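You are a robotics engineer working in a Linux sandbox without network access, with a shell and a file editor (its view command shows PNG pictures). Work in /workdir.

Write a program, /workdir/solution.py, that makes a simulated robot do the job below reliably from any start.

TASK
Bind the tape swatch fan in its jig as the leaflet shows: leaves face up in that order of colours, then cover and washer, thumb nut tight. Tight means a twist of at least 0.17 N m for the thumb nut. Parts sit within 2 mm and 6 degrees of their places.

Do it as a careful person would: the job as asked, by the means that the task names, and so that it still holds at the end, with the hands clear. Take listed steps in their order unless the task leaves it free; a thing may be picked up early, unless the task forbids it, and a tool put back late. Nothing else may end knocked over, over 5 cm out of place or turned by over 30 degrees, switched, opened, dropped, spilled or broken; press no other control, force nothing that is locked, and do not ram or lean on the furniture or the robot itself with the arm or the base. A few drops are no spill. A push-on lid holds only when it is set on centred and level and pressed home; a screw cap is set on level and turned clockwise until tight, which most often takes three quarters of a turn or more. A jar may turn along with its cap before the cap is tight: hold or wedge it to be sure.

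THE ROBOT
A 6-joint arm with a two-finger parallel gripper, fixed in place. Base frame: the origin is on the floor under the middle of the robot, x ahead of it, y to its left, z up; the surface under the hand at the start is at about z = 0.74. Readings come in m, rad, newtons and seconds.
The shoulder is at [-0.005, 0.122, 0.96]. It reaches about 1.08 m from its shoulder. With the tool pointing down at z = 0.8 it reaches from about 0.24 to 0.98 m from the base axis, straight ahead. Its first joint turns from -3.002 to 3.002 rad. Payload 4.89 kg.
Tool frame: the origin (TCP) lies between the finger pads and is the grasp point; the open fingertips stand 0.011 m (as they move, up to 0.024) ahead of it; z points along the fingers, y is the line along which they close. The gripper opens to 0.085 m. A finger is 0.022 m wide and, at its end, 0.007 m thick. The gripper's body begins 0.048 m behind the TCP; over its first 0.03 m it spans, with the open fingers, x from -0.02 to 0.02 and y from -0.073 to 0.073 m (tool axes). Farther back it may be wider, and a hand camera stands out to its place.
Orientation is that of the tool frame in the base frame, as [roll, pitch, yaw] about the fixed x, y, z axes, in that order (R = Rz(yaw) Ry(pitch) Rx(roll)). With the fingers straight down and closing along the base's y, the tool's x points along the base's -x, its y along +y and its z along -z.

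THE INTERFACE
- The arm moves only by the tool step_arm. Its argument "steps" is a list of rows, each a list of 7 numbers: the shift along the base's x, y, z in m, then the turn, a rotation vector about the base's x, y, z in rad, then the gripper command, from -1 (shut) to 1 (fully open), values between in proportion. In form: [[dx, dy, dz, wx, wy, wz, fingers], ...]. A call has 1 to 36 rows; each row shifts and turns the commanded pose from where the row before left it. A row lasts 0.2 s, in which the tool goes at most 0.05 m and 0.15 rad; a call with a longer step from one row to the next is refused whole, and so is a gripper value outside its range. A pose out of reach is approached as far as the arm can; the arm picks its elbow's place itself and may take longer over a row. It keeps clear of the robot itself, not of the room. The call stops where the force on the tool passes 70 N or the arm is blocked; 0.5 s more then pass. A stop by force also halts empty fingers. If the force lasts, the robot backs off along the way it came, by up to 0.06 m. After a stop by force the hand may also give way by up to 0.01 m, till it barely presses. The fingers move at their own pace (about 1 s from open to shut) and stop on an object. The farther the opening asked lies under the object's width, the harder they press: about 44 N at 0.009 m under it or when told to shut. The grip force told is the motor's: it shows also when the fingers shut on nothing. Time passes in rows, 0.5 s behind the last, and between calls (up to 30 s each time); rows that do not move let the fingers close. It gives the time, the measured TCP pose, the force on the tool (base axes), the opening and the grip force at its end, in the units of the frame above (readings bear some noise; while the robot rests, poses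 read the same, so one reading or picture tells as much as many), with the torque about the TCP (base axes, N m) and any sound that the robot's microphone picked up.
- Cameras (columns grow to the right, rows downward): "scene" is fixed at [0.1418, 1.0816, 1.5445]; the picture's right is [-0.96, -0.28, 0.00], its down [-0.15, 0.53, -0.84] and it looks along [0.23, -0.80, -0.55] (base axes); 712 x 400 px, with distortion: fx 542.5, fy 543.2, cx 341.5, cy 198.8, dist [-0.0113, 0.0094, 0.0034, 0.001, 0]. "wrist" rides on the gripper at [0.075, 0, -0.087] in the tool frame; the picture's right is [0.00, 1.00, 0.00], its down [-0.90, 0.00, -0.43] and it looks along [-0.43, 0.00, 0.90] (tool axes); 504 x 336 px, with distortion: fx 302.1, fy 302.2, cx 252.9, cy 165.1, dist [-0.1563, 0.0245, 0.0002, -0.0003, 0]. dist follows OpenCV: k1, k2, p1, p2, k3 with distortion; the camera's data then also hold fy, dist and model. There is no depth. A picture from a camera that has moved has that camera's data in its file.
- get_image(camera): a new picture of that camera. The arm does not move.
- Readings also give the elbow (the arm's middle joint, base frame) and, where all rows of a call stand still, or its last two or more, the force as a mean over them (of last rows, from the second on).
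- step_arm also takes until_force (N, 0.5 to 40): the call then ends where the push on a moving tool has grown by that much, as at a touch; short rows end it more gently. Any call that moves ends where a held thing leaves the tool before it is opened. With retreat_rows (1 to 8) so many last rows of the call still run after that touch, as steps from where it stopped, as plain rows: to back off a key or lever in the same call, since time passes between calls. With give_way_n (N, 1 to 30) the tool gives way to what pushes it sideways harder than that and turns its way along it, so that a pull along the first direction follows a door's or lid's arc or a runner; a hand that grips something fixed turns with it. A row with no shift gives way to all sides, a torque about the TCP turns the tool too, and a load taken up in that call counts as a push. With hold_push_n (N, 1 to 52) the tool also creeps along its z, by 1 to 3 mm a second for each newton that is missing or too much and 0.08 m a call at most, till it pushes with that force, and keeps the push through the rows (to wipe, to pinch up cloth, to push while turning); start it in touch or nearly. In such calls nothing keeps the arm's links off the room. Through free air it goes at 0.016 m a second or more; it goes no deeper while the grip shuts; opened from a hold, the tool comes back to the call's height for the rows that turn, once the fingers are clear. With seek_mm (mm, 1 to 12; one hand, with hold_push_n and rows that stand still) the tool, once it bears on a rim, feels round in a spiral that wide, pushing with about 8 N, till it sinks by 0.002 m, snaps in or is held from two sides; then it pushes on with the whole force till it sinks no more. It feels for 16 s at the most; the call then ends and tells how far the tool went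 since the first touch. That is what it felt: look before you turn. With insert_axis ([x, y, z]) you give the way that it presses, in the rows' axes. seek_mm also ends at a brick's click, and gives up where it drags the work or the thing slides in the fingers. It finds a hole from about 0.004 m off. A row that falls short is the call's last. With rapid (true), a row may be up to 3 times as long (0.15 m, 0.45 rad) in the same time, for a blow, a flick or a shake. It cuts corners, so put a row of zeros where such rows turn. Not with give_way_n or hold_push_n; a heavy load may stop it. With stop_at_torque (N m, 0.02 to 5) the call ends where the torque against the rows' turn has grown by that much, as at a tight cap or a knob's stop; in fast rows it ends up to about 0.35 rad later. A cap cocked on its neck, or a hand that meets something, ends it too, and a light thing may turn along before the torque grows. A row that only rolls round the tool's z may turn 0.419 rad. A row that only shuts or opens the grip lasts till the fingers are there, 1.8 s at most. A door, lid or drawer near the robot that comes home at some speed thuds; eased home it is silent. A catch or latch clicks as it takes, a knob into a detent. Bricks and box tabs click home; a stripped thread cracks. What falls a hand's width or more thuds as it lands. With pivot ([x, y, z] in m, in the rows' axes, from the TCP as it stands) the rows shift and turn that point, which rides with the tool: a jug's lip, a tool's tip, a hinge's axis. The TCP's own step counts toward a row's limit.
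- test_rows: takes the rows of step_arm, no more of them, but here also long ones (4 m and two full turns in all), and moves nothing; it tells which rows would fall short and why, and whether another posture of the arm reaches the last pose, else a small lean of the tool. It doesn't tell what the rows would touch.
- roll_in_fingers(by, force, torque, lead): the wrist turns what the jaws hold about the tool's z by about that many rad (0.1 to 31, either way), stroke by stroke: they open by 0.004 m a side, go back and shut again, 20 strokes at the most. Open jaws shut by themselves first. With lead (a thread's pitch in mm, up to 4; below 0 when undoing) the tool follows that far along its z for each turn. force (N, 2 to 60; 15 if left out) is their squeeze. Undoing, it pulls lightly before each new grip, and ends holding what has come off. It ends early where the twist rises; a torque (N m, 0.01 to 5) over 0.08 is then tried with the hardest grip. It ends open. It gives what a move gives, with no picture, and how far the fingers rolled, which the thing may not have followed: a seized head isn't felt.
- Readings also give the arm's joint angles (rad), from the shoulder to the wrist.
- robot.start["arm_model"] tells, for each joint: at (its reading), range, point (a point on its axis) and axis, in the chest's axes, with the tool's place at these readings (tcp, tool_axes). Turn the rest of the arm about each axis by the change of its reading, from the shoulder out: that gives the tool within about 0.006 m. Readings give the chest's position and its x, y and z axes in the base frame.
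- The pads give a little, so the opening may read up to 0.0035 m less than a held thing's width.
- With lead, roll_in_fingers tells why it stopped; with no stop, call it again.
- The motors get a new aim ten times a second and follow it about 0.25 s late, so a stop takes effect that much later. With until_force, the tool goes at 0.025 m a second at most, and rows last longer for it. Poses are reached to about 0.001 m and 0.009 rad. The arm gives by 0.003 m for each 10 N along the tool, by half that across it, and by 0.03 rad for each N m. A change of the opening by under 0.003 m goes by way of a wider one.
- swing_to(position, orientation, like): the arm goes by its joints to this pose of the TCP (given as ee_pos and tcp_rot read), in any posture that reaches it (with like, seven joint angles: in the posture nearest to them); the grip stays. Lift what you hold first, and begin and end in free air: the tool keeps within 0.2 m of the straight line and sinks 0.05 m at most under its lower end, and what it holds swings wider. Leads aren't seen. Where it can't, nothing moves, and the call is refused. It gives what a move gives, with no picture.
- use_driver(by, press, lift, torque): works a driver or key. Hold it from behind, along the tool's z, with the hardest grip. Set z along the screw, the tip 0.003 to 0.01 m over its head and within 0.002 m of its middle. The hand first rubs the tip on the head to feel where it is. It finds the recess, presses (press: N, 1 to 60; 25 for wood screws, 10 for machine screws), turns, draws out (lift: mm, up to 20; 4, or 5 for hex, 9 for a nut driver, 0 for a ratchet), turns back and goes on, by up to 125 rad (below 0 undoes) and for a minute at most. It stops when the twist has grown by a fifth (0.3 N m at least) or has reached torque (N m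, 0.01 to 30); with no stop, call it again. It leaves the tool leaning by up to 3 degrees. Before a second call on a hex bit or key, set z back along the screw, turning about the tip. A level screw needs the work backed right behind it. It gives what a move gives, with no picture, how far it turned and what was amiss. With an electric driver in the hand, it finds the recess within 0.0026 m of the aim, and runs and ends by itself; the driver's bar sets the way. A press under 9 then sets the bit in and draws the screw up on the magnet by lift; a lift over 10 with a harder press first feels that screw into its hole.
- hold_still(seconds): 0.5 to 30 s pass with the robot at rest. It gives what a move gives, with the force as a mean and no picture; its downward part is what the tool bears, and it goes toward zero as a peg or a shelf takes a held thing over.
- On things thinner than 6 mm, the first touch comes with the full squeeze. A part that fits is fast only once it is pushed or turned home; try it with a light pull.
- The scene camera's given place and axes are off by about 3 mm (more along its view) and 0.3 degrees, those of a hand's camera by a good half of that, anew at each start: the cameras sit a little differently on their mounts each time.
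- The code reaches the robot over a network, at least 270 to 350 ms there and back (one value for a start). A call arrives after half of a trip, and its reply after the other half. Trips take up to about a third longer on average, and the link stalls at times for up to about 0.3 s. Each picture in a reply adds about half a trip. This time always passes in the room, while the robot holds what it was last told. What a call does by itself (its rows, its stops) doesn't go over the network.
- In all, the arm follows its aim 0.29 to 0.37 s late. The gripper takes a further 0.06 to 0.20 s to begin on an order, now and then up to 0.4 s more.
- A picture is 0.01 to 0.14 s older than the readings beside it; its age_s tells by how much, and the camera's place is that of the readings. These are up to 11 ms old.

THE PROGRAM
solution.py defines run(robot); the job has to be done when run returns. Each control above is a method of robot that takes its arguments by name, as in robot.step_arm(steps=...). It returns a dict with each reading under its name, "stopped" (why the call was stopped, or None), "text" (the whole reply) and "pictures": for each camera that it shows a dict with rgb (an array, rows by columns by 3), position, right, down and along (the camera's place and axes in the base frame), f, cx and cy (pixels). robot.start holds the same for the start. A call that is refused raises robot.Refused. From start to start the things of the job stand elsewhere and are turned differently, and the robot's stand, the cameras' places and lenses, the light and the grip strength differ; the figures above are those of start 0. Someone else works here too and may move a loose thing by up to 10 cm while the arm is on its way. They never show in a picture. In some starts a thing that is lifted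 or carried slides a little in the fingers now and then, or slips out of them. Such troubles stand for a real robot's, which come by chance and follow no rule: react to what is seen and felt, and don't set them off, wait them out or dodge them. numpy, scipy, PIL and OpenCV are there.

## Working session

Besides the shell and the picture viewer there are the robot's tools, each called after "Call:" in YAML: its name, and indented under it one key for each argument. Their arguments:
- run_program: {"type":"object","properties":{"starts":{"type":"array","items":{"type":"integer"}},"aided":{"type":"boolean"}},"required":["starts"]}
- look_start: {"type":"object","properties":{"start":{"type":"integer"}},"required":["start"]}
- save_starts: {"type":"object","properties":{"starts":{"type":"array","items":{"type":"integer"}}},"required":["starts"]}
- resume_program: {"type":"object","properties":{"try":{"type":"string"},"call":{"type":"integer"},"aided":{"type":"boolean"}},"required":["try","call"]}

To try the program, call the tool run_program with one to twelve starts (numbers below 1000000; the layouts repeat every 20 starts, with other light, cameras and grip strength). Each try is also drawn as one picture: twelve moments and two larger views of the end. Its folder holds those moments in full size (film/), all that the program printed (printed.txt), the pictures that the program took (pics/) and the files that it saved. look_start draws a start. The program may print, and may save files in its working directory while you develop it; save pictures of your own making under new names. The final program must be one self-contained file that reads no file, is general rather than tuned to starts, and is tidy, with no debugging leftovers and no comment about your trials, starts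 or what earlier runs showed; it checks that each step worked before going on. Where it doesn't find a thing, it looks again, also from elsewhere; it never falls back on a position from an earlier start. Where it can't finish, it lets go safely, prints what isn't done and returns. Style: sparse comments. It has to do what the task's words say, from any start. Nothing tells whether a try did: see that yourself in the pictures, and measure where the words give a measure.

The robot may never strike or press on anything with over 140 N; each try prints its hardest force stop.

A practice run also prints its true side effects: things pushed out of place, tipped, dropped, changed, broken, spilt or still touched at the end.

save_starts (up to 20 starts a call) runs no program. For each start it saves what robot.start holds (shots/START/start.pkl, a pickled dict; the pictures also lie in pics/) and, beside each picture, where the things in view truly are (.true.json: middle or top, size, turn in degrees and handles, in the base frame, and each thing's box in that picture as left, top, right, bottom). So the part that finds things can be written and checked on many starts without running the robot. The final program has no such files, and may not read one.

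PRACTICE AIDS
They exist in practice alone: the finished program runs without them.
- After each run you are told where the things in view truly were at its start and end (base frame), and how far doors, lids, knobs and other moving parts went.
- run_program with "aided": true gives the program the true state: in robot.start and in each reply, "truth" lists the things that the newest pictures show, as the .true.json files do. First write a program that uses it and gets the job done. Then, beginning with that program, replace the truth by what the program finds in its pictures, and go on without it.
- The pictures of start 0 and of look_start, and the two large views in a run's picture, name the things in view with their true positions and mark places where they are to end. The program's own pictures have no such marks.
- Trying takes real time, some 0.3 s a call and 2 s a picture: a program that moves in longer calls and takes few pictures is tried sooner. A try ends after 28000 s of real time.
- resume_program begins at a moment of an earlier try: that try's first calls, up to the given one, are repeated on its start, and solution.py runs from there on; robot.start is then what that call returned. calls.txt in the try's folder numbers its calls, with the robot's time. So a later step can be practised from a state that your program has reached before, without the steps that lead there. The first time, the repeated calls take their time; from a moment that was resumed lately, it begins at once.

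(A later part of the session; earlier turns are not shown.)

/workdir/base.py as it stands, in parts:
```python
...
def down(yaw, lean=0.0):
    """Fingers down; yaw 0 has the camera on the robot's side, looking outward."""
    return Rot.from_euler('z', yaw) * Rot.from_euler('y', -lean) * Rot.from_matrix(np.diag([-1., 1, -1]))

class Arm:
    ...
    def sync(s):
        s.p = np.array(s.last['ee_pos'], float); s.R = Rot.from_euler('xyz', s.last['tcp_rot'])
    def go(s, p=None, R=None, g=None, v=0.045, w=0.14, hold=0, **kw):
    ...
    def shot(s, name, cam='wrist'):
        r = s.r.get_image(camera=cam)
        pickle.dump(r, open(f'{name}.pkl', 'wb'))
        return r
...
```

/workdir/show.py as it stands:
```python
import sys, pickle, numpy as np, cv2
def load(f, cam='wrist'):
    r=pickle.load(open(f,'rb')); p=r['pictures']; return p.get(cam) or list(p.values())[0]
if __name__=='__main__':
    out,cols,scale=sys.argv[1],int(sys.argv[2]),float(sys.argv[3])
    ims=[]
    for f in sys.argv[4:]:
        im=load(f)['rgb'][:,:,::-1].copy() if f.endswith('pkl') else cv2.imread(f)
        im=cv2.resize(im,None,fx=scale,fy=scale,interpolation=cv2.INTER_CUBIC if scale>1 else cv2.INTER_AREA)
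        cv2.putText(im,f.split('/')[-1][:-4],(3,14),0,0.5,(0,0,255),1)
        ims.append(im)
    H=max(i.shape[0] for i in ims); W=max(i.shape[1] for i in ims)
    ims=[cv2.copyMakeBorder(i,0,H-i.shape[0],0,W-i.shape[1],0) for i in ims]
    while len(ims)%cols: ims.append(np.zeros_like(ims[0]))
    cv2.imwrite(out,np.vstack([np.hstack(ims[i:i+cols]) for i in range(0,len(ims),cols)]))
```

```bash
cd /workdir; R=runs/004_start2; cut -c1-130 $R/printed.txt | head -42 | grep -v '^after'; python3 - <<'E'
import cv2,numpy as np
from show import load
R='runs/004_start2/'
ims=[]
for n,(u,v) in [('post0',(252,165)),('post1',(252,165)),('post2',(252,165)),('pins',(252,165)),('washer',(252,150)),('g-0.5',(252,250))]:
    im=load(R+n+'.pkl')['rgb'][:,:,::-1]
    im=(255*(im/255.)**0.7).astype(np.uint8)
    ims.append(cv2.resize(im[v-80:v+80,u-80:u+80],None,fx=3,fy=3,interpolation=cv2.INTER_CUBIC))
cv2.imwrite('v/a.png',np.vstack([np.hstack(ims[:3]),np.hstack(ims[3:])]))
E
```

```text
arrive 3.2 err mm [-0.6 -0.7 -0.8] mrad [ 3.  -1.6 -1.8] [0.8, -0.3, 0.4] 0.0852 None
hold 4.5 err mm [-0.6 -0.7 -0.7] mrad [ 3.   -1.59  0.2 ] [-0.2, 0.2, -0.9] 0.0852 None
hold 5.8 err mm [-0.6 -0.7 -0.8] mrad [ 3.   -1.59  0.2 ] [0.5, 0.3, 0.5] 0.0852 None
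zero row 6.9 err mm [-0.6 -0.7 -0.8] mrad [ 3.   -1.59  0.2 ] [0.1, -0.1, 0.1] 0.0852 None
zero row 8.0 err mm [-0.6 -0.7 -0.8] mrad [ 3.   -1.59  0.2 ] [-0.7, 0.1, 0.2] 0.0852 None
[0.02, 0, 0] 9.0 err mm [-1.1 -0.8  0. ] mrad [ 3.   -0.41  0.2 ] [-0.4, -1.1, 0.0] 0.0852 None
[-0.02, 0, 0] 10.1 err mm [-0.8 -0.8  1. ] mrad [ 3.   -3.59  0.2 ] [1.2, -0.3, -0.6] 0.0852 None
[0.001, 0, 0] 11.2 err mm [-0.9 -0.2  1.1] mrad [ 3.   -0.41  0.2 ] [0.5, -0.6, -0.5] 0.0852 None
[0.0005, 0, 0] 12.3 err mm [-0.9 -0.9  0.1] mrad [ 3.   -0.41  0.2 ] [0.4, -0.4, -0.1] 0.0852 None
[-0.0005, 0, 0] 13.4 err mm [-0.3  0.6  0.3] mrad [ 3.   -1.59  0.2 ] [0.8, -0.4, -1.2] 0.0852 None
[-0.0005, 0, 0] 14.5 err mm [-0.4 -0.2  0.3] mrad [ 3.   -1.59  0.2 ] [-0.3, 0.4, -0.3] 0.0852 None
[0, 0.001, 0] 15.6 err mm [ 0.5 -0.3  0.1] mrad [ 3.   -0.41  0.2 ] [-0.7, 0.7, -0.2] 0.0852 None
[0, -0.0005, 0] 16.8 err mm [-0.3 -0.9  0.2] mrad [ 3.   -1.59  0.2 ] [0.3, -0.6, 0.4] 0.0852 None
[0, 0, -0.02] 17.9 err mm [-0.4 -0.6 -0.1] mrad [ 3.   -0.41  0.2 ] [-0.3, 0.0, 0.4] 0.0852 None
[0, 0, 0.02] 18.9 err mm [ 1.  -0.4 -0.4] mrad [ 3.   -1.59  0.2 ] [-0.3, 0.1, -0.5] 0.0852 None
[0, 0.1, 0] 20.4 err mm [-0.3 -1.4  2.1] mrad [-2.    0.41  0.2 ] [1.0, -0.3, 0.1] 0.0852 None
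[0, -0.1, 0] 21.9 err mm [ 0.3 -1.5  1.6] mrad [5.   0.41 0.2 ] [0.5, 0.2, -0.1] 0.0852 None
[0.1, 0, 0] 23.4 err mm [0.8 0.4 1.8] mrad [2.   3.59 0.21] [0.3, -0.2, -0.3] 0.0852 None
[-0.1, 0, 0] 24.9 err mm [-2.9  0.4 -0.2] mrad [ 2.   -3.59  0.2 ] [-0.7, -0.4, 0.8] 0.0852 None
zero rows 26.6 err mm [-2.5  0.4 -0.3] mrad [2.   0.41 0.2 ] [-0.2, -0.6, 0.1] 0.0852 None
post 30.7 err mm [-1.6   0.48 -1.06] mrad [2.   0.41 0.2 ] [0.1, 0.1, 0.1] 0.0852 None
post 35.6 err mm [-0.7  -1.87  0.41] mrad [ 1.6  -1.38 -3.  ] [-0.7, -0.1, 0.3] 0.0852 None
post 42.2 err mm [-0.64 -0.5  -0.43] mrad [ 1.3  -3.14 -0.68] [-0.6, 0.5, 0.8] 0.0852 None
over 56.8 err mm [ 47.6 -56.9  33.9] mrad [-4.   -0.59 -0.8 ] [0.9, 0.2, 0.6] 0.0852 None
1 0.0852 [0.6467, -0.3466, 0.7961] [-0.1, -0.1, 0.8] stopped in row 13: the force on the tool changed by as much as was asked; the
over 64.1 err mm [-0.3  0.4  0. ] mrad [2.   3.59 0.21] [0.6, 0.2, 0.6] 0.0683 None
0.6 0.0683 [0.6005, -0.2893, 0.7569] [0.4, -0.6, 0.2] stopped in row 15: the force on the tool changed by as much as was asked; th
over 71.7 err mm [-1.7  0.2 -0.2] mrad [-2.   -0.59  0.2 ] [-0.6, 0.7, -0.2] 0.0575 None
0.35 0.0575 [0.5993, -0.2891, 0.7595] [-0.5, 0.7, 0.5] stopped in row 13: the force on the tool changed by as much as was asked; t
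over 78.9 err mm [ 0.1 -0.9 -1. ] mrad [ 0.   -0.59  0.2 ] [0.0, -1.0, 0.5] 0.0447 None
0.05 0.0447 [0.5991, -0.2901, 0.762] [-0.6, 0.8, 0.3] stopped in row 11: the force on the tool changed by as much as was asked; th
over 85.7 err mm [-0.4 -0.6  0.3] mrad [ 0.   -0.59  0.2 ] [0.4, 0.0, 0.5] 0.0253 None
-0.4 0.0253 [0.6007, -0.2908, 0.7637] [-0.7, 0.2, -0.8] stopped in row 11: the force on the tool changed by as much as was asked; 
over 92.4 err mm [ 0.5 -0.6  0.5] mrad [-2.   -0.59  0.2 ] [-0.4, 0.7, 0.1] 0.0214 None
-0.5 0.0214 [0.6005, -0.29, 0.764] [0.6, 0.4, 0.9] stopped in row 11: the force on the tool changed by as much as was asked; the c
over 99.3 err mm [0.4 0.1 0.3] mrad [-2.   -0.59  0.2 ] [-0.9, 0.4, -0.2] 0.0 None
```

View /workdir/v/a.png

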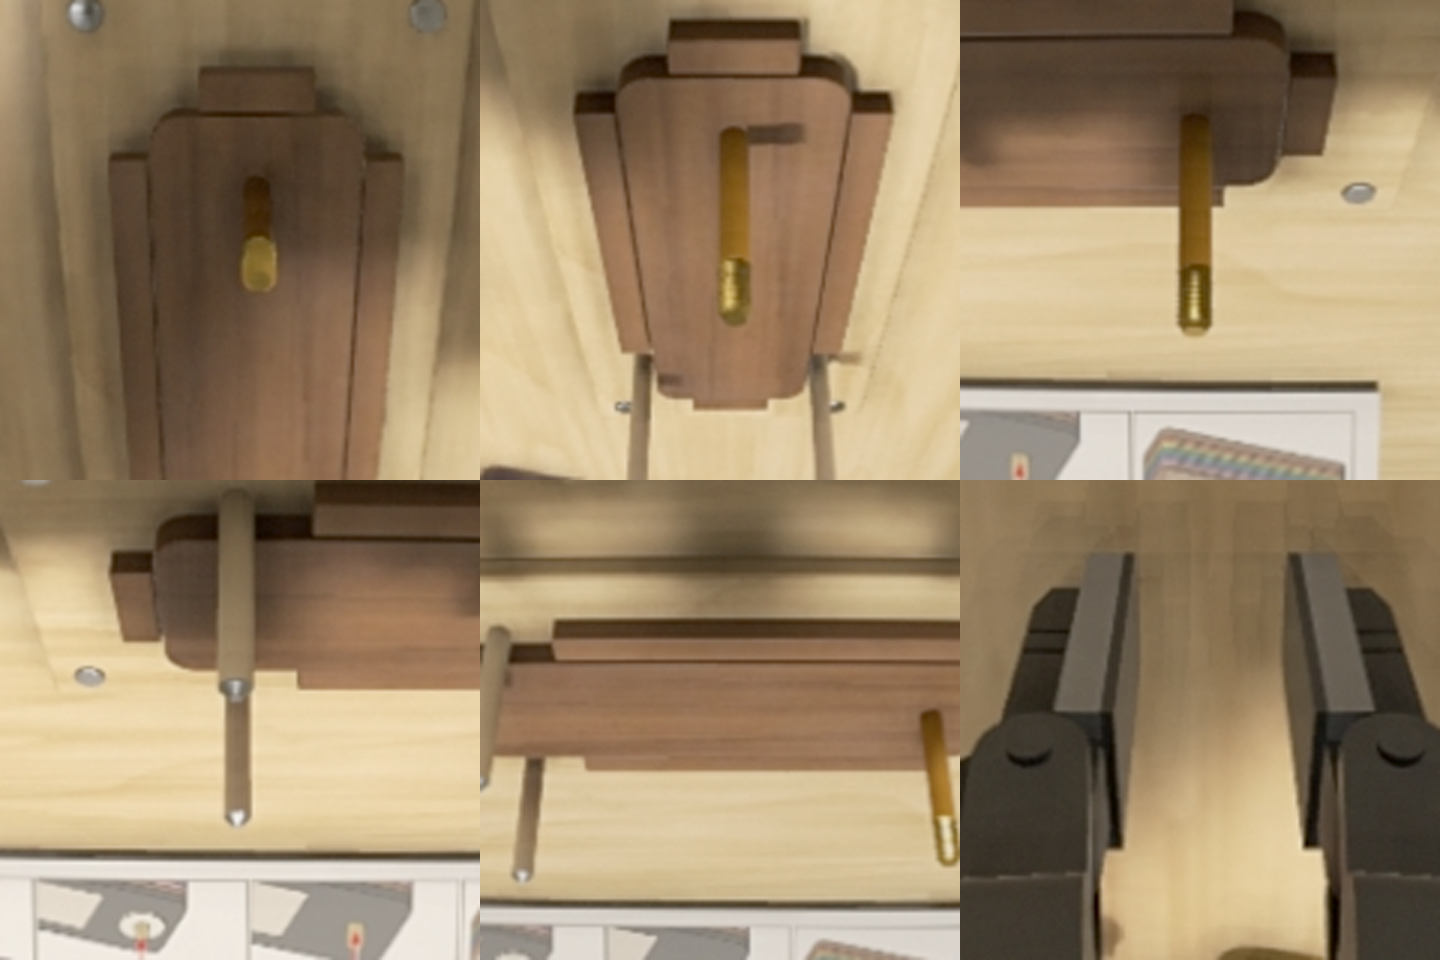

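```bash
cd /workdir; cat base.py > solution.py; cat >> solution.py <<'E'

def run(robot):
    np.set_printoptions(precision=1, suppress=True, linewidth=200)
    a = Arm(robot)
    def err():
        return (np.array(a.last['ee_pos']) - a.p) * 1e3
    def series(tag, d, n, **kw):
        out = []
        for i in range(n):
            a.go(a.p + d, **kw); out.append(err())
        print(tag, a.last['clock']); print(np.array(out).T)
    R = down(-np.pi / 2)
    a.go([0.5, -0.145, 0.98], R, hold=2)
    series('z-2', [0, 0, -0.002], 14)
    series('z-2 until', [0, 0, -0.002], 14, until_force=5)
    series('z-0.2', [0, 0, -0.0002], 14)
    series('x0.2', [0.0002, 0, 0], 14)
    series('z-6 in 6 rows', [0, 0, -0.006], 10, v=0.001)
    series('z+6 hold 3', [0, 0, 0.006], 10, hold=3)
    series('y 0.03', [0, 0.00003, 0], 10)
    series('z-6 giveway', [0, 0, -0.006], 8, give_way_n=3)
    a.sync(); 
    for i in range(6):
        a.go(g=0.2 + 0.3 * (i % 2)); print('grip', err(), a.last['clock'], a.last['finger_gap'])
    tgt = np.array([0.51, -0.14, 0.9])
    out = []
    for i in range(14):
        d = tgt - np.array(a.last['ee_pos']); a.go(a.p + d); out.append((np.array(a.last['ee_pos']) - tgt) * 1e3)
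    print('servo'); print(np.array(out).T)
    print(robot.test_rows(steps=[[0.9, 0, 0, 0, 0, 0, 1]]))
    r = robot.step_arm(steps=[[-0.05, 0, 0, 0, 0, 0, 1]] * 9); print(r['stopped'], '|', r['text'])
    r = robot.step_arm(steps=[[0.05, 0, 0, 0, 0, 0, 1]] * 2); print(r['stopped'], '|', r['ee_pos'])
E
```

```text
(no output)
```

Call:
run_program:
  starts: [0]

```text
start 0: the program ran to its end; ended at 164 s after 118 calls; force stops 0; side effects: none; picture: runs/005_start0/film.png
truly, at the start (base frame, m): swatch leaf middle [0.547, -0.198, 0.753], turned -90.0 degrees; swatch leaf middle [0.436, 0.266, 0.753], turned -82.0 degrees; swatch leaf middle [0.62, -0.193, 0.753], turned -86.0 degrees; swatch leaf middle [0.507, 0.278, 0.753], turned -84.0 degrees; swatch leaf middle [0.328, -0.204, 0.753], turned -88.0 degrees; swatch leaf middle [0.579, 0.291, 0.753], turned -80.0 degrees; swatch leaf middle [0.401, -0.199, 0.753], turned -90.0 degrees; swatch leaf middle [0.362, 0.262, 0.753], turned -82.0 degrees; swatch leaf middle [0.474, -0.203, 0.753], turned -86.0 degrees; front cover middle [0.653, 0.295, 0.754], turned -82.0 degrees; nylon washer middle [0.401, 0.031, 0.763], turned 88.0 degrees; thumb nut middle [0.327, -0.025, 0.746], turned 51.0 degrees; drying rest middle [0.508, 0.274, 0.746], turned -82.0 degrees
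truly, at the end (base frame, m): swatch leaf middle [0.547, -0.198, 0.753], turned -90.0 degrees; swatch leaf middle [0.436, 0.266, 0.753], turned -82.0 degrees; swatch leaf middle [0.62, -0.193, 0.753], turned -86.0 degrees; swatch leaf middle [0.507, 0.278, 0.753], turned -84.0 degrees; swatch leaf middle [0.328, -0.204, 0.753], turned -88.0 degrees; swatch leaf middle [0.579, 0.291, 0.753], turned -80.0 degrees; swatch leaf middle [0.401, -0.199, 0.753], turned -90.0 degrees; swatch leaf middle [0.362, 0.262, 0.753], turned -82.0 degrees; swatch leaf middle [0.474, -0.203, 0.753], turned -86.0 degrees; front cover middle [0.653, 0.295, 0.754], turned -82.0 degrees; nylon washer middle [0.401, 0.031, 0.763], turned 88.0 degrees; thumb nut middle [0.327, -0.025, 0.746], turned 51.0 degrees; peg block middle [0.4, -0.001, 0.753], turned -92.0 degrees; drying rest middle [0.474, -0.205, 0.746], turned -88.0 degrees; back board middle [0.508, 0.005, 0.772], turned -90.0 degrees; leaflet middle [0.774, -0.053, 0.873], turned -93.0 degrees
  0.1 -0.3 -0.4 -0.4 -0.4 -0.5 -0.4 -0.5 -0.5 -0.4 -0.4 -1.  -1.2]
 [-0.3 -1.2 -1.4 -0.1 -0.1 -0.1 -0.2 -0.2 -0.2 -0.2 -0.2 -0.2 -1.6 -0.6]
 [ 0.   0.6 -0.4 -0.3 -0.1  0.1 -0.7 -0.5 -0.3 -0.1  0.1  0.3  0.5 -0.2]]
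x0.2 70.1
[[-1.4 -0.5 -0.8  0.1 -0.1 -0.3  0.2 -0.1 -0.3 -0.5 -0.7 -0.5  0.  -0.2]
 [-0.6 -0.3 -0.3 -1.  -1.  -1.  -0.7 -0.7 -0.7 -0.7 -0.7 -0.8 -0.4 -0.4]
 [-0.1 -0.4 -0.3 -0.2 -0.1 -0.1 -0.3 -0.2 -0.2 -0.2 -0.2 -1.2 -1.3 -0.1]]
z-6 in 6 rows 94.0
[[ 0.  -0.1  0.4  0.2 -0.2 -0.4 -0.1  0.7 -0.5  0.4]
 [-0.3 -0.3 -0.3 -0.2 -0.2  0.3 -0.6  0.  -0.8  0. ]
 [-0.8 -0.6 -0.5 -1.7 -1.4 -1.5 -2.1 -2.3 -1.9 -3. ]]
z+6 hold 3 111.7
[[-0.4 -0.5 -0.7 -0.3  0.4  0.2 -0.9 -1.  -1.   0.4]
 [-1.2 -1.3 -1.3 -1.2 -0.1  0.2 -0.3 -0.1  0.1 -0.7]
 [-3.  -2.8 -2.5 -2.2 -3.3 -2.6 -3.6 -3.3 -3.3 -3. ]]
y 0.03 123.5
[[ 0.4  0.4  0.4  0.4  0.4  0.4  0.4  0.4  0.4  0.4]
 [-0.7 -0.8 -0.8 -0.8 -0.9 -0.9 -0.9 -0.9 -1.  -1. ]
 [-3.  -3.  -3.  -3.  -3.  -3.  -3.  -3.  -3.  -3. ]]
z-6 giveway 133.0
[[ 0.   0.1  0.  -0.1  0.  -0.1  0.2  0.1]
 [-0.2 -0.3 -0.2 -0.2 -0.4 -0.3 -0.5 -0.5]
 [-2.8 -3.  -2.6 -3.  -2.9 -2.6 -2.5 -2.6]]
grip [0.  0.  0.2] 134.6 0.0512
grip [0.  0.  0.2] 136.1 0.0644
grip [0.  0.  0.2] 137.8 0.0512
grip [0.  0.  0.2] 139.4 0.0645
grip [0.  0.  0.2] 141.0 0.0513
grip [0.  0.  0.2] 142.6 0.0644
servo
[[ 0.5  0.2  0.2 -0.7  0.1  0.1 -0.6  0.2 -0.9  0.4  0.4  0.  -0.8  0.3]
 [-1.4  0.3  0.4  0.   0.5  0.5 -0.9  0.6  0.1 -0.3 -0.4  0.6 -0.4 -0.4]
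 [ 0.1 -0.8  0.1  0.1  0.   0.   0.1  0.1  0.2 -0.1  0.  -0.8  0.1  0.2]]
{'stopped': None, 'text': 'would fall short: row 1 (row 1: joint 3 at its end (1 is at the shoulder); short by 0.454 m and 0.0 rad; no clear posture reaches the last pose from here)', 'would fall short': 'row 1 (row 1: joint 3 at its end (1 is at the shoulder); short by 0.454 m and 0.0 rad; no clear posture reaches the last pose from here)', 'pictures': {}}
None | clock: 161.6
ee_pos: [0.2289, -0.14, 0.8991]
tcp_rot: [3.137, 0.0, 1.571]
ft_force: [-0.4, 0.1, -0.2]
torque: [-0.02, -0.01, 0.02]
finger_gap: 0.085
grip_force: 0.1
joint angles: [-1.356, -0.785, 0.0, 2.665, 1.88, 1.566, 0.215]
elbow: [0.0007, 0.2964, 1.2634]
out of reach, approached as far as the arm can: row 6 (row 6: the arm would meet the robot's body; short by 0.018 m and 0.0 rad)
joints allow a turn about the tool's z of: [2.793, -3.142]
chest position: [-0.0002, 0.0001, 0.9601]
chest axes: [[1.0, -0.0001, 0.0], [0.0001, 1.0, 0.0], [0.0, 0.0, 1.0]]
None | [0.3308, -0.1394, 0.8975]
```

```bash
cd /workdir; head -42 runs/005*/printed.txt
```

```text
z-2 20.8
[[-0.1 -0.2  0.   0.3  0.1  0.1 -0.1 -0.4 -0.2 -0.3 -0.1  0.1  0.1  0. ]
 [-1.1 -1.2 -1.1 -1.2 -1.2 -1.2 -1.1 -0.3 -0.3 -0.2 -0.2 -1.2 -1.2 -1.2]
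 [-0.1  1.1  1.2 -0.1 -0.3  0.  -0.3  0.1 -0.2  0.  -0.1 -0.3 -0.1  0. ]]
z-2 until 37.5
[[ 0.1 -0.3 -0.3 -0.2  0.5 -0.3 -0.5 -0.4  0.4 -0.4 -0.2 -0.3 -0.4 -0.4]
 [-1.3 -0.2 -0.1 -0.2  0.1 -0.2 -0.4 -0.5  0.  -0.4 -0.5 -0.3 -0.2 -0.3]
 [-0.3  0.  -0.2 -0.4  0.  -0.1 -0.2 -0.1 -0.2 -0.2 -1.1  0.  -0.1 -0.3]]
z-0.2 53.9
[[-0.3  0.1 -0.3 -0.4 -0.4 -0.4 -0.5 -0.4 -0.5 -0.5 -0.4 -0.4 -1.  -1.2]
 [-0.3 -1.2 -1.4 -0.1 -0.1 -0.1 -0.2 -0.2 -0.2 -0.2 -0.2 -0.2 -1.6 -0.6]
 [ 0.   0.6 -0.4 -0.3 -0.1  0.1 -0.7 -0.5 -0.3 -0.1  0.1  0.3  0.5 -0.2]]
x0.2 70.1
[[-1.4 -0.5 -0.8  0.1 -0.1 -0.3  0.2 -0.1 -0.3 -0.5 -0.7 -0.5  0.  -0.2]
 [-0.6 -0.3 -0.3 -1.  -1.  -1.  -0.7 -0.7 -0.7 -0.7 -0.7 -0.8 -0.4 -0.4]
 [-0.1 -0.4 -0.3 -0.2 -0.1 -0.1 -0.3 -0.2 -0.2 -0.2 -0.2 -1.2 -1.3 -0.1]]
z-6 in 6 rows 94.0
[[ 0.  -0.1  0.4  0.2 -0.2 -0.4 -0.1  0.7 -0.5  0.4]
 [-0.3 -0.3 -0.3 -0.2 -0.2  0.3 -0.6  0.  -0.8  0. ]
 [-0.8 -0.6 -0.5 -1.7 -1.4 -1.5 -2.1 -2.3 -1.9 -3. ]]
z+6 hold 3 111.7
[[-0.4 -0.5 -0.7 -0.3  0.4  0.2 -0.9 -1.  -1.   0.4]
 [-1.2 -1.3 -1.3 -1.2 -0.1  0.2 -0.3 -0.1  0.1 -0.7]
 [-3.  -2.8 -2.5 -2.2 -3.3 -2.6 -3.6 -3.3 -3.3 -3. ]]
y 0.03 123.5
[[ 0.4  0.4  0.4  0.4  0.4  0.4  0.4  0.4  0.4  0.4]
 [-0.7 -0.8 -0.8 -0.8 -0.9 -0.9 -0.9 -0.9 -1.  -1. ]
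 [-3.  -3.  -3.  -3.  -3.  -3.  -3.  -3.  -3.  -3. ]]
z-6 giveway 133.0
[[ 0.   0.1  0.  -0.1  0.  -0.1  0.2  0.1]
 [-0.2 -0.3 -0.2 -0.2 -0.4 -0.3 -0.5 -0.5]
 [-2.8 -3.  -2.6 -3.  -2.9 -2.6 -2.5 -2.6]]
grip [0.  0.  0.2] 134.6 0.0512
grip [0.  0.  0.2] 136.1 0.0644
grip [0.  0.  0.2] 137.8 0.0512
grip [0.  0.  0.2] 139.4 0.0645
grip [0.  0.  0.2] 141.0 0.0513
grip [0.  0.  0.2] 142.6 0.0644
servo
[[ 0.5  0.2  0.2 -0.7  0.1  0.1 -0.6  0.2 -0.9  0.4  0.4  0.  -0.8  0.3]
 [-1.4  0.3  0.4  0.   0.5  0.5 -0.9  0.6  0.1 -0.3 -0.4  0.6 -0.4 -0.4]
 [ 0.1 -0.8  0.1  0.1  0.   0.   0.1  0.1  0.2 -0.1  0.  -0.8  0.1  0.2]]
```

```bash
cd /workdir; cat > geo.py <<'E'
import numpy as np, cv2, pickle
from scipy.spatial.transform import Rotation as Rot
from scipy.optimize import least_squares
from scipy import ndimage as ndi

class View:
    def __init__(self, pic, mount=np.zeros(6)):
        self.rgb = np.asarray(pic['rgb'])[:, :, :3]
        self.h, self.w = self.rgb.shape[:2]
        self.f = np.array([pic['f'], pic.get('fy', pic['f'])], float)
        self.c = np.array([pic['cx'], pic['cy']], float)
        self.dist = np.array(pic.get('dist', np.zeros(5)), float)
        u, _, vt = np.linalg.svd(np.column_stack([pic['right'], pic['down'], pic['along']]))
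        self.given = np.array(pic['position'], float), u @ vt
        self.remount(mount)
    def remount(self, mount):
        p, m = self.given
        self.pos = p + m @ mount[:3]
        self.axes = m @ Rot.from_rotvec(mount[3:]).as_matrix()
    def project(self, pts):
        q = (np.asarray(pts) - self.pos) @ self.axes
        z = np.maximum(q[..., 2], 1e-4)
        x, y = q[..., 0] / z, q[..., 1] / z
        r2 = np.minimum(x * x + y * y, 2.0)
        k1, k2, p1, p2, k3 = self.dist
        k = 1 + r2 * (k1 + r2 * (k2 + r2 * k3))
        u = x * k + 2 * p1 * x * y + p2 * (r2 + 2 * x * x)
        v = y * k + p1 * (r2 + 2 * y * y) + 2 * p2 * x * y
        return np.stack([u, v], -1) * self.f + self.c
    def rays(self, px):
        K = np.array([[self.f[0], 0, self.c[0]], [0, self.f[1], self.c[1]], [0, 0, 1]])
        n = cv2.undistortPointsIter(np.asarray(px, float).reshape(-1, 1, 2), K, self.dist, None, None, (3, 30, 1e-9)).reshape(-1, 2)
        return np.c_[n, np.ones(len(n))] @ self.axes.T
    def on_plane(self, px, z):
        d = self.rays(px)
        return self.pos + d * ((z - self.pos[2]) / d[:, 2:])
    def ortho(self, c, half, res, yaw=0):
        hx, hy = half
        ys, xs = np.mgrid[-hy:hy + 1e-9:res, -hx:hx + 1e-9:res]
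        P = np.stack([xs, -ys, 0 * xs], -1) @ Rot.from_euler('z', yaw).as_matrix().T + c
        uv = self.project(P).astype(np.float32)
        return cv2.remap(self.rgb, uv[..., 0], uv[..., 1], cv2.INTER_CUBIC), P
def loadv(f, mount=np.zeros(6), cam='wrist'):
    return View(pickle.load(open(f, 'rb'))['pictures'][cam], mount)
E
cat > ba0.py <<'E'
from geo import *
np.set_printoptions(precision=2, suppress=True, linewidth=200)
V=[loadv(f'runs/003_start2/jig{i}.pkl') for i in range(5)]+[loadv(f'runs/004_start2/post{i}.pkl') for i in range(2)]
J=np.array([0.508,-0.145,0.748])
s=V[0].on_plane(np.array([[209,172],[553,172],[228,288],[535,288]])/1.5,0.748); print((s-J)*1e3)
S=s.copy(); m=np.zeros(6)
for it in range(3):
    obs=[]
    for i,v in enumerate(V):
        v.remount(m)
        for j in range(4):
            uv=v.project(S[j])
            if not(10<uv[0]<494 and 10<uv[1]<205): continue
            im,P=v.ortho(S[j],(0.008,0.008),0.0002); im=im.astype(float)+4
            b=np.log(im[...,2]/im[...,0]); bg=np.median(b); w=np.clip((b-bg-0.12)/0.2,0,1)
            if w.sum()<200 or w.sum()>1500: continue
            obs.append((i,j,v.project((P*w[...,None]).sum((0,1))/w.sum())))
    def f(x):
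        for v in V: v.remount(x[:6])
        return np.concatenate([V[i].project(x[6:].reshape(4,3)[j])-uv for i,j,uv in obs])
    r=least_squares(f,np.r_[m,S.ravel()],loss='soft_l1',f_scale=0.3,x_scale=1e-3); m=r.x[:6]; S=r.x[6:].reshape(4,3)
    print(len(obs),np.std(r.fun),m*1e3)
print((S-J)*1e3, r.fun)
np.save('m2.npy',m)
ims=[]
for i,z in ((1,0.7525),(5,0.7525)):
    v=V[i]; v.remount(m); im,P=v.ortho(np.r_[S.mean(0)[:2],z],(0.105,0.045),0.00014,np.pi/2); im=(255*(im/255.)**0.7).astype(np.uint8)[:,:,::-1].copy()
    for x in range(-100,101,10): cv2.line(im,(int((x+105)/0.14),0),(int((x+105)/0.14),im.shape[0] if x%50==0 else 15),(255,0,0),1)
    for y in range(-40,41,10): cv2.line(im,(0,int((y+45)/0.14)),(im.shape[1] if y==0 else 15,int((y+45)/0.14)),(255,0,0),1)
    ims.append(im)
cv2.imwrite('v/a.png',np.vstack(ims)); print(S.mean(0))
E
python3 ba0.py
```

```text
[[-33.75 -87.48   0.  ]
 [-33.7   90.55   0.  ]
 [ 35.56 -87.22   0.  ]
 [ 35.79  91.08   0.  ]]
18 0.14917454822168855 [-0.63  0.1  -2.2   4.19 -1.61  3.18]
18 0.149260845861893 [-0.62  0.19 -2.13  4.59 -1.67  3.21]
18 0.14887072484333122 [-0.62  0.2  -2.13  4.6  -1.66  3.21]
[[-35.63 -89.03   0.08]
 [-34.81  90.29   0.39]
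 [ 34.19 -89.4   -0.27]
 [ 35.13  89.96   0.22]] [-0.02  0.4  -0.04 -0.04  0.04  0.18 -0.19 -0.08  0.17 -0.02  0.22 -0.02  0.08  0.01  0.1  -0.07  0.23 -0.06 -0.01 -0.12 -0.14 -0.1  -0.12 -0.02  0.03 -0.05 -0.13  0.17  0.11  0.12 -0.36 -0.13 -0.28
 -0.01  0.18  0.06]
[ 0.51 -0.14  0.75]
```

View /workdir/v/a.png

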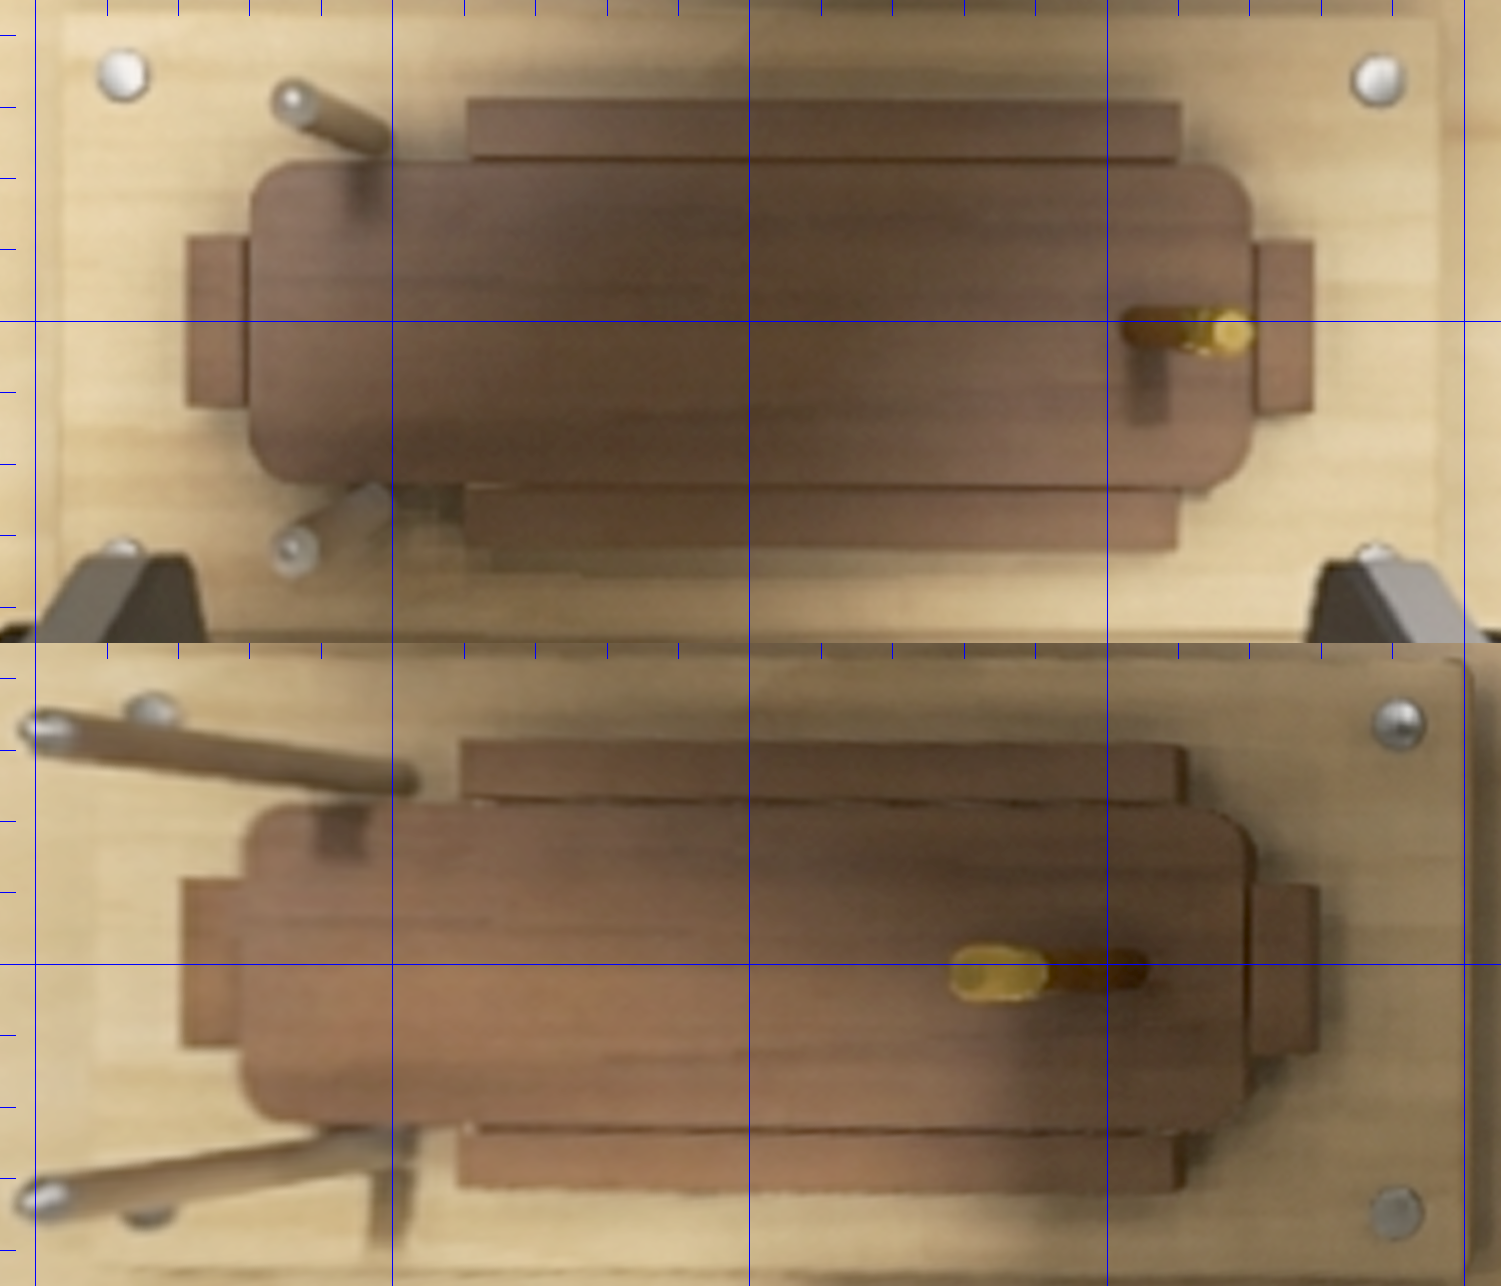

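```bash
cd /workdir; cat base.py geo.py > solution.py; cat >> solution.py <<'E'

def G(w): return w / 0.085 * 2 - 1
def run(robot):
    np.set_printoptions(precision=4, suppress=True, linewidth=200)
    a = Arm(robot)
    m = np.array([-0.62, 0.2, -2.13, 4.6, -1.66, 3.21]) * 1e-3
    L = [t for t in robot.start['truth'] if t['name'] in ('swatch leaf', 'front cover')]
    post = np.array([0.5084, -0.0895, 0.797])
    def rep(tag):
        r = a.last; print(tag, r['clock'], r['ee_pos'], r['ft_force'], r['torque'], r['finger_gap'], r['grip_force'], (r['stopped'] or '')[:40], r.get('sound'))
    def servo(p, R=None, tol=0.0004, n=4, **kw):
        for i in range(n):
            d = np.array(p) - a.last['ee_pos']
            if i and np.linalg.norm(d[:2]) < tol and abs(d[2]) < 0.0008: break
            a.go(a.p + d, R, **kw)
    for k, t in enumerate(L[:3]):
        R = down(np.radians(t['yaw'])); c = np.array(t['centre'])
        a.sync(); a.go([a.p[0], a.p[1], 0.86]); a.go([c[0], c[1], 0.85], R, g=G(0.06)); a.shot(f'pre{k}')
        servo([c[0], c[1], 0.7725]); rep('at')
        a.go(g=-1); rep('shut'); a.go(hold=2); rep('shut')
        a.go(a.p + [0, 0, 0.07]); rep('up'); r = a.shot(f'held{k}')
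        R = down(-np.pi / 2)
        tgt = post + [0, -0.055, 0.0205 + 0.006]
        a.go(tgt + [0, 0, 0.02], R); servo(tgt); rep('over'); a.shot(f'over{k}')
        a.go(a.p - [0, 0, 0.012], v=0.002, until_force=4); rep('enter'); a.shot(f'enter{k}')
        a.go(a.p - [0, 0, 0.045], v=0.004, until_force=6); rep('down'); a.shot(f'down{k}')
        a.go(g=G(0.056)); rep('open'); a.go(a.p + [0, 0, 0.07]); a.shot(f'done{k}')
        print([(x['centre'], x['yaw'], x['tilt'], x['foot_top_z']) for x in a.last['truth'] if abs(x['centre'][1] + 0.145) < 0.02])
E
```

```text
(no output)
```

Call:
run_program:
  starts: [2]
  aided: true

```text
start 2: the program ran to its end; ended at 91 s after 71 calls; force stops 0; side effects: none; picture: runs/006_start2/film.png
truly, at the start (base frame, m): swatch leaf middle [0.53, -0.44, 0.753], turned -114.0 degrees; swatch leaf middle [0.422, 0.109, 0.753], turned -71.0 degrees; swatch leaf middle [0.599, -0.464, 0.753], turned -110.0 degrees; swatch leaf middle [0.49, 0.135, 0.753], turned -73.0 degrees; swatch leaf middle [0.326, -0.359, 0.753], turned -112.0 degrees; swatch leaf middle [0.558, 0.162, 0.753], turned -69.0 degrees; swatch leaf middle [0.395, -0.383, 0.753], turned -114.0 degrees; swatch leaf middle [0.351, 0.091, 0.753], turned -71.0 degrees; swatch leaf middle [0.461, -0.416, 0.753], turned -110.0 degrees; front cover middle [0.629, 0.18, 0.754], turned -71.0 degrees; nylon washer middle [0.397, -0.087, 0.763], turned 96.0 degrees; thumb nut middle [0.334, -0.223, 0.746], turned 120.0 degrees; back board middle [0.508, -0.145, 0.772], turned -90.0 degrees; drying rest middle [0.491, 0.13, 0.746], turned -71.0 degrees; peg block middle [0.4, -0.119, 0.753], turned -84.0 degrees; leaflet middle [0.773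, -0.238, 0.873], turned -91.0 degrees
truly, at the end (base frame, m): swatch leaf middle [0.508, -0.144, 0.756], turned -90.0 degrees; swatch leaf middle [0.508, -0.144, 0.759], turned -90.0 degrees; swatch leaf middle [0.507, -0.144, 0.762], turned -90.0 degrees; swatch leaf middle [0.49, 0.135, 0.753], turned -73.0 degrees; swatch leaf middle [0.326, -0.359, 0.753], turned -112.0 degrees; swatch leaf middle [0.558, 0.162, 0.753], turned -69.0 degrees; swatch leaf middle [0.395, -0.383, 0.753], turned -114.0 degrees; swatch leaf middle [0.351, 0.091, 0.753], turned -71.0 degrees; swatch leaf middle [0.461, -0.416, 0.753], turned -110.0 degrees; front cover middle [0.629, 0.18, 0.754], turned -71.0 degrees; nylon washer middle [0.397, -0.087, 0.763], turned 96.0 degrees; thumb nut middle [0.334, -0.223, 0.746], turned 120.0 degrees; back board middle [0.508, -0.144, 0.772], turned -90.0 degrees; peg block middle [0.4, -0.119, 0.753], turned -84.0 degrees; leaflet middle [0.773, -0.238, 0.873], turned -91.0 degrees; drying rest middle [0.491, 0.13, 0.746], turned -71.0 degrees
 -0.01] 0.0447 43.5  None
up 15.9 [0.5283, -0.4404, 0.8422] [-0.4, -1.3, -0.3] [-0.02, 0.0, 0.02] 0.0447 43.0  None
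over 22.9 [0.508, -0.1441, 0.8235] [-0.3, 0.5, -0.4] [0.01, -0.03, 0.01] 0.0447 43.2  None
enter 25.6 [0.5073, -0.1436, 0.8114] [0.6, -0.5, 0.4] [0.0, -0.01, 0.0] 0.0447 43.4  None
down 27.6 [0.5075, -0.1436, 0.8064] [0.0, 0.2, -0.6] [0.01, -0.01, -0.01] 0.0447 43.4 stopped in row 3: the force on the tool  None
open 29.4 [0.5075, -0.1437, 0.8065] [-0.2, -0.1, -0.2] [0.0, 0.0, 0.01] 0.0557 0.0  None
[([0.508, -0.144, 0.756], -90.0, 0, [0.755, 0.758]), ([0.508, -0.145, 0.772], -90.0, 0, [0.748, 0.797])]
at 39.2 [0.4215, 0.109, 0.7722] [0.0, -0.2, -0.8] [0.02, -0.03, 0.0] 0.0594 0.0  None
shut 41.5 [0.4214, 0.109, 0.7723] [1.6, 0.0, 0.2] [-0.04, -0.01, -0.01] 0.0447 42.4  None
shut 43.0 [0.4214, 0.109, 0.7723] [-1.0, 0.5, 0.1] [-0.02, 0.0, 0.01] 0.0447 42.3  None
up 44.4 [0.4195, 0.1088, 0.8432] [-0.6, 0.8, 0.1] [0.02, 0.01, 0.04] 0.0447 42.4  None
over 51.4 [0.5089, -0.144, 0.8236] [-0.7, 0.1, -0.1] [0.02, -0.02, 0.02] 0.0447 42.7  None
enter 54.1 [0.5081, -0.1437, 0.8114] [-0.2, -0.1, -0.6] [0.01, 0.04, -0.01] 0.0447 42.2  None
down 57.5 [0.5088, -0.1448, 0.7788] [-1.6, -0.6, 0.8] [0.07, 0.01, 0.02] 0.0447 42.2 stopped in row 11: the force on the tool None
open 59.5 [0.5097, -0.1441, 0.779] [0.5, 0.0, 0.9] [0.01, -0.01, 0.0] 0.0562 0.1  None
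[([0.509, -0.145, 0.756], -90.0, 0, [0.755, 0.758]), ([0.509, -0.145, 0.759], -90.0, 0, [0.758, 0.761]), ([0.508, -0.145, 0.772], -90.0, 0, [0.748, 0.797])]
at 68.8 [0.5988, -0.4641, 0.7725] [-0.6, -0.3, 0.3] [-0.04, 0.02, -0.02] 0.0597 0.1  None
shut 71.1 [0.5988, -0.464, 0.7726] [-0.2, 0.8, -0.2] [-0.01, 0.04, 0.0] 0.0447 43.3  None
shut 72.6 [0.5988, -0.464, 0.7726] [-0.7, 0.8, 0.6] [0.0, 0.02, 0.03] 0.0447 43.2  None
up 73.9 [0.5978, -0.463, 0.8415] [-0.6, 0.4, 0.1] [-0.01, 0.02, 0.02] 0.0447 43.7  None
over 81.3 [0.5073, -0.1447, 0.8235] [0.5, 0.3, -0.1] [0.04, 0.0, 0.02] 0.0447 42.7  None
enter 84.0 [0.5077, -0.1449, 0.8115] [-0.2, -0.3, 0.1] [0.03, -0.01, 0.02] 0.0447 43.0  None
down 87.2 [0.5072, -0.1437, 0.7823] [-0.4, 0.6, 1.5] [0.0, -0.04, 0.02] 0.0447 43.4 stopped in row 10: the force on the tool None
open 89.2 [0.5072, -0.1437, 0.7824] [0.1, 0.6, 0.4] [0.01, 0.04, -0.04] 0.0558 0.1  None
[([0.508, -0.144, 0.756], -90.0, 0, [0.755, 0.758]), ([0.508, -0.144, 0.759], -90.0, 0, [0.758, 0.761]), ([0.507, -0.144, 0.762], -90.0, 0, [0.761, 0.764]), ([0.508, -0.144, 0.772], -90.0, 0, [0.748, 0.797])]
```

```bash
cd /workdir; R=$(ls -d runs/006*); head -10 $R/printed.txt; python3 show.py v/a.png 3 1 $R/{pre0,held0,over0,enter0,down0,done0,held2,over2,done2}.pkl
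```

```text
at 10.8 [0.5302, -0.4394, 0.7726] [-0.4, -0.5, 0.2] [-0.01, -0.02, -0.02] 0.0603 0.1  None
shut 13.1 [0.5301, -0.4394, 0.7726] [0.5, -0.6, -0.5] [0.0, 0.03, -0.01] 0.0447 42.6  None
shut 14.6 [0.5301, -0.4394, 0.7726] [0.0, -0.2, 0.5] [0.0, -0.01, -0.01] 0.0447 43.5  None
up 15.9 [0.5283, -0.4404, 0.8422] [-0.4, -1.3, -0.3] [-0.02, 0.0, 0.02] 0.0447 43.0  None
over 22.9 [0.508, -0.1441, 0.8235] [-0.3, 0.5, -0.4] [0.01, -0.03, 0.01] 0.0447 43.2  None
enter 25.6 [0.5073, -0.1436, 0.8114] [0.6, -0.5, 0.4] [0.0, -0.01, 0.0] 0.0447 43.4  None
down 27.6 [0.5075, -0.1436, 0.8064] [0.0, 0.2, -0.6] [0.01, -0.01, -0.01] 0.0447 43.4 stopped in row 3: the force on the tool  None
open 29.4 [0.5075, -0.1437, 0.8065] [-0.2, -0.1, -0.2] [0.0, 0.0, 0.01] 0.0557 0.0  None
[([0.508, -0.144, 0.756], -90.0, 0, [0.755, 0.758]), ([0.508, -0.145, 0.772], -90.0, 0, [0.748, 0.797])]
at 39.2 [0.4215, 0.109, 0.7722] [0.0, -0.2, -0.8] [0.02, -0.03, 0.0] 0.0594 0.0  None
```

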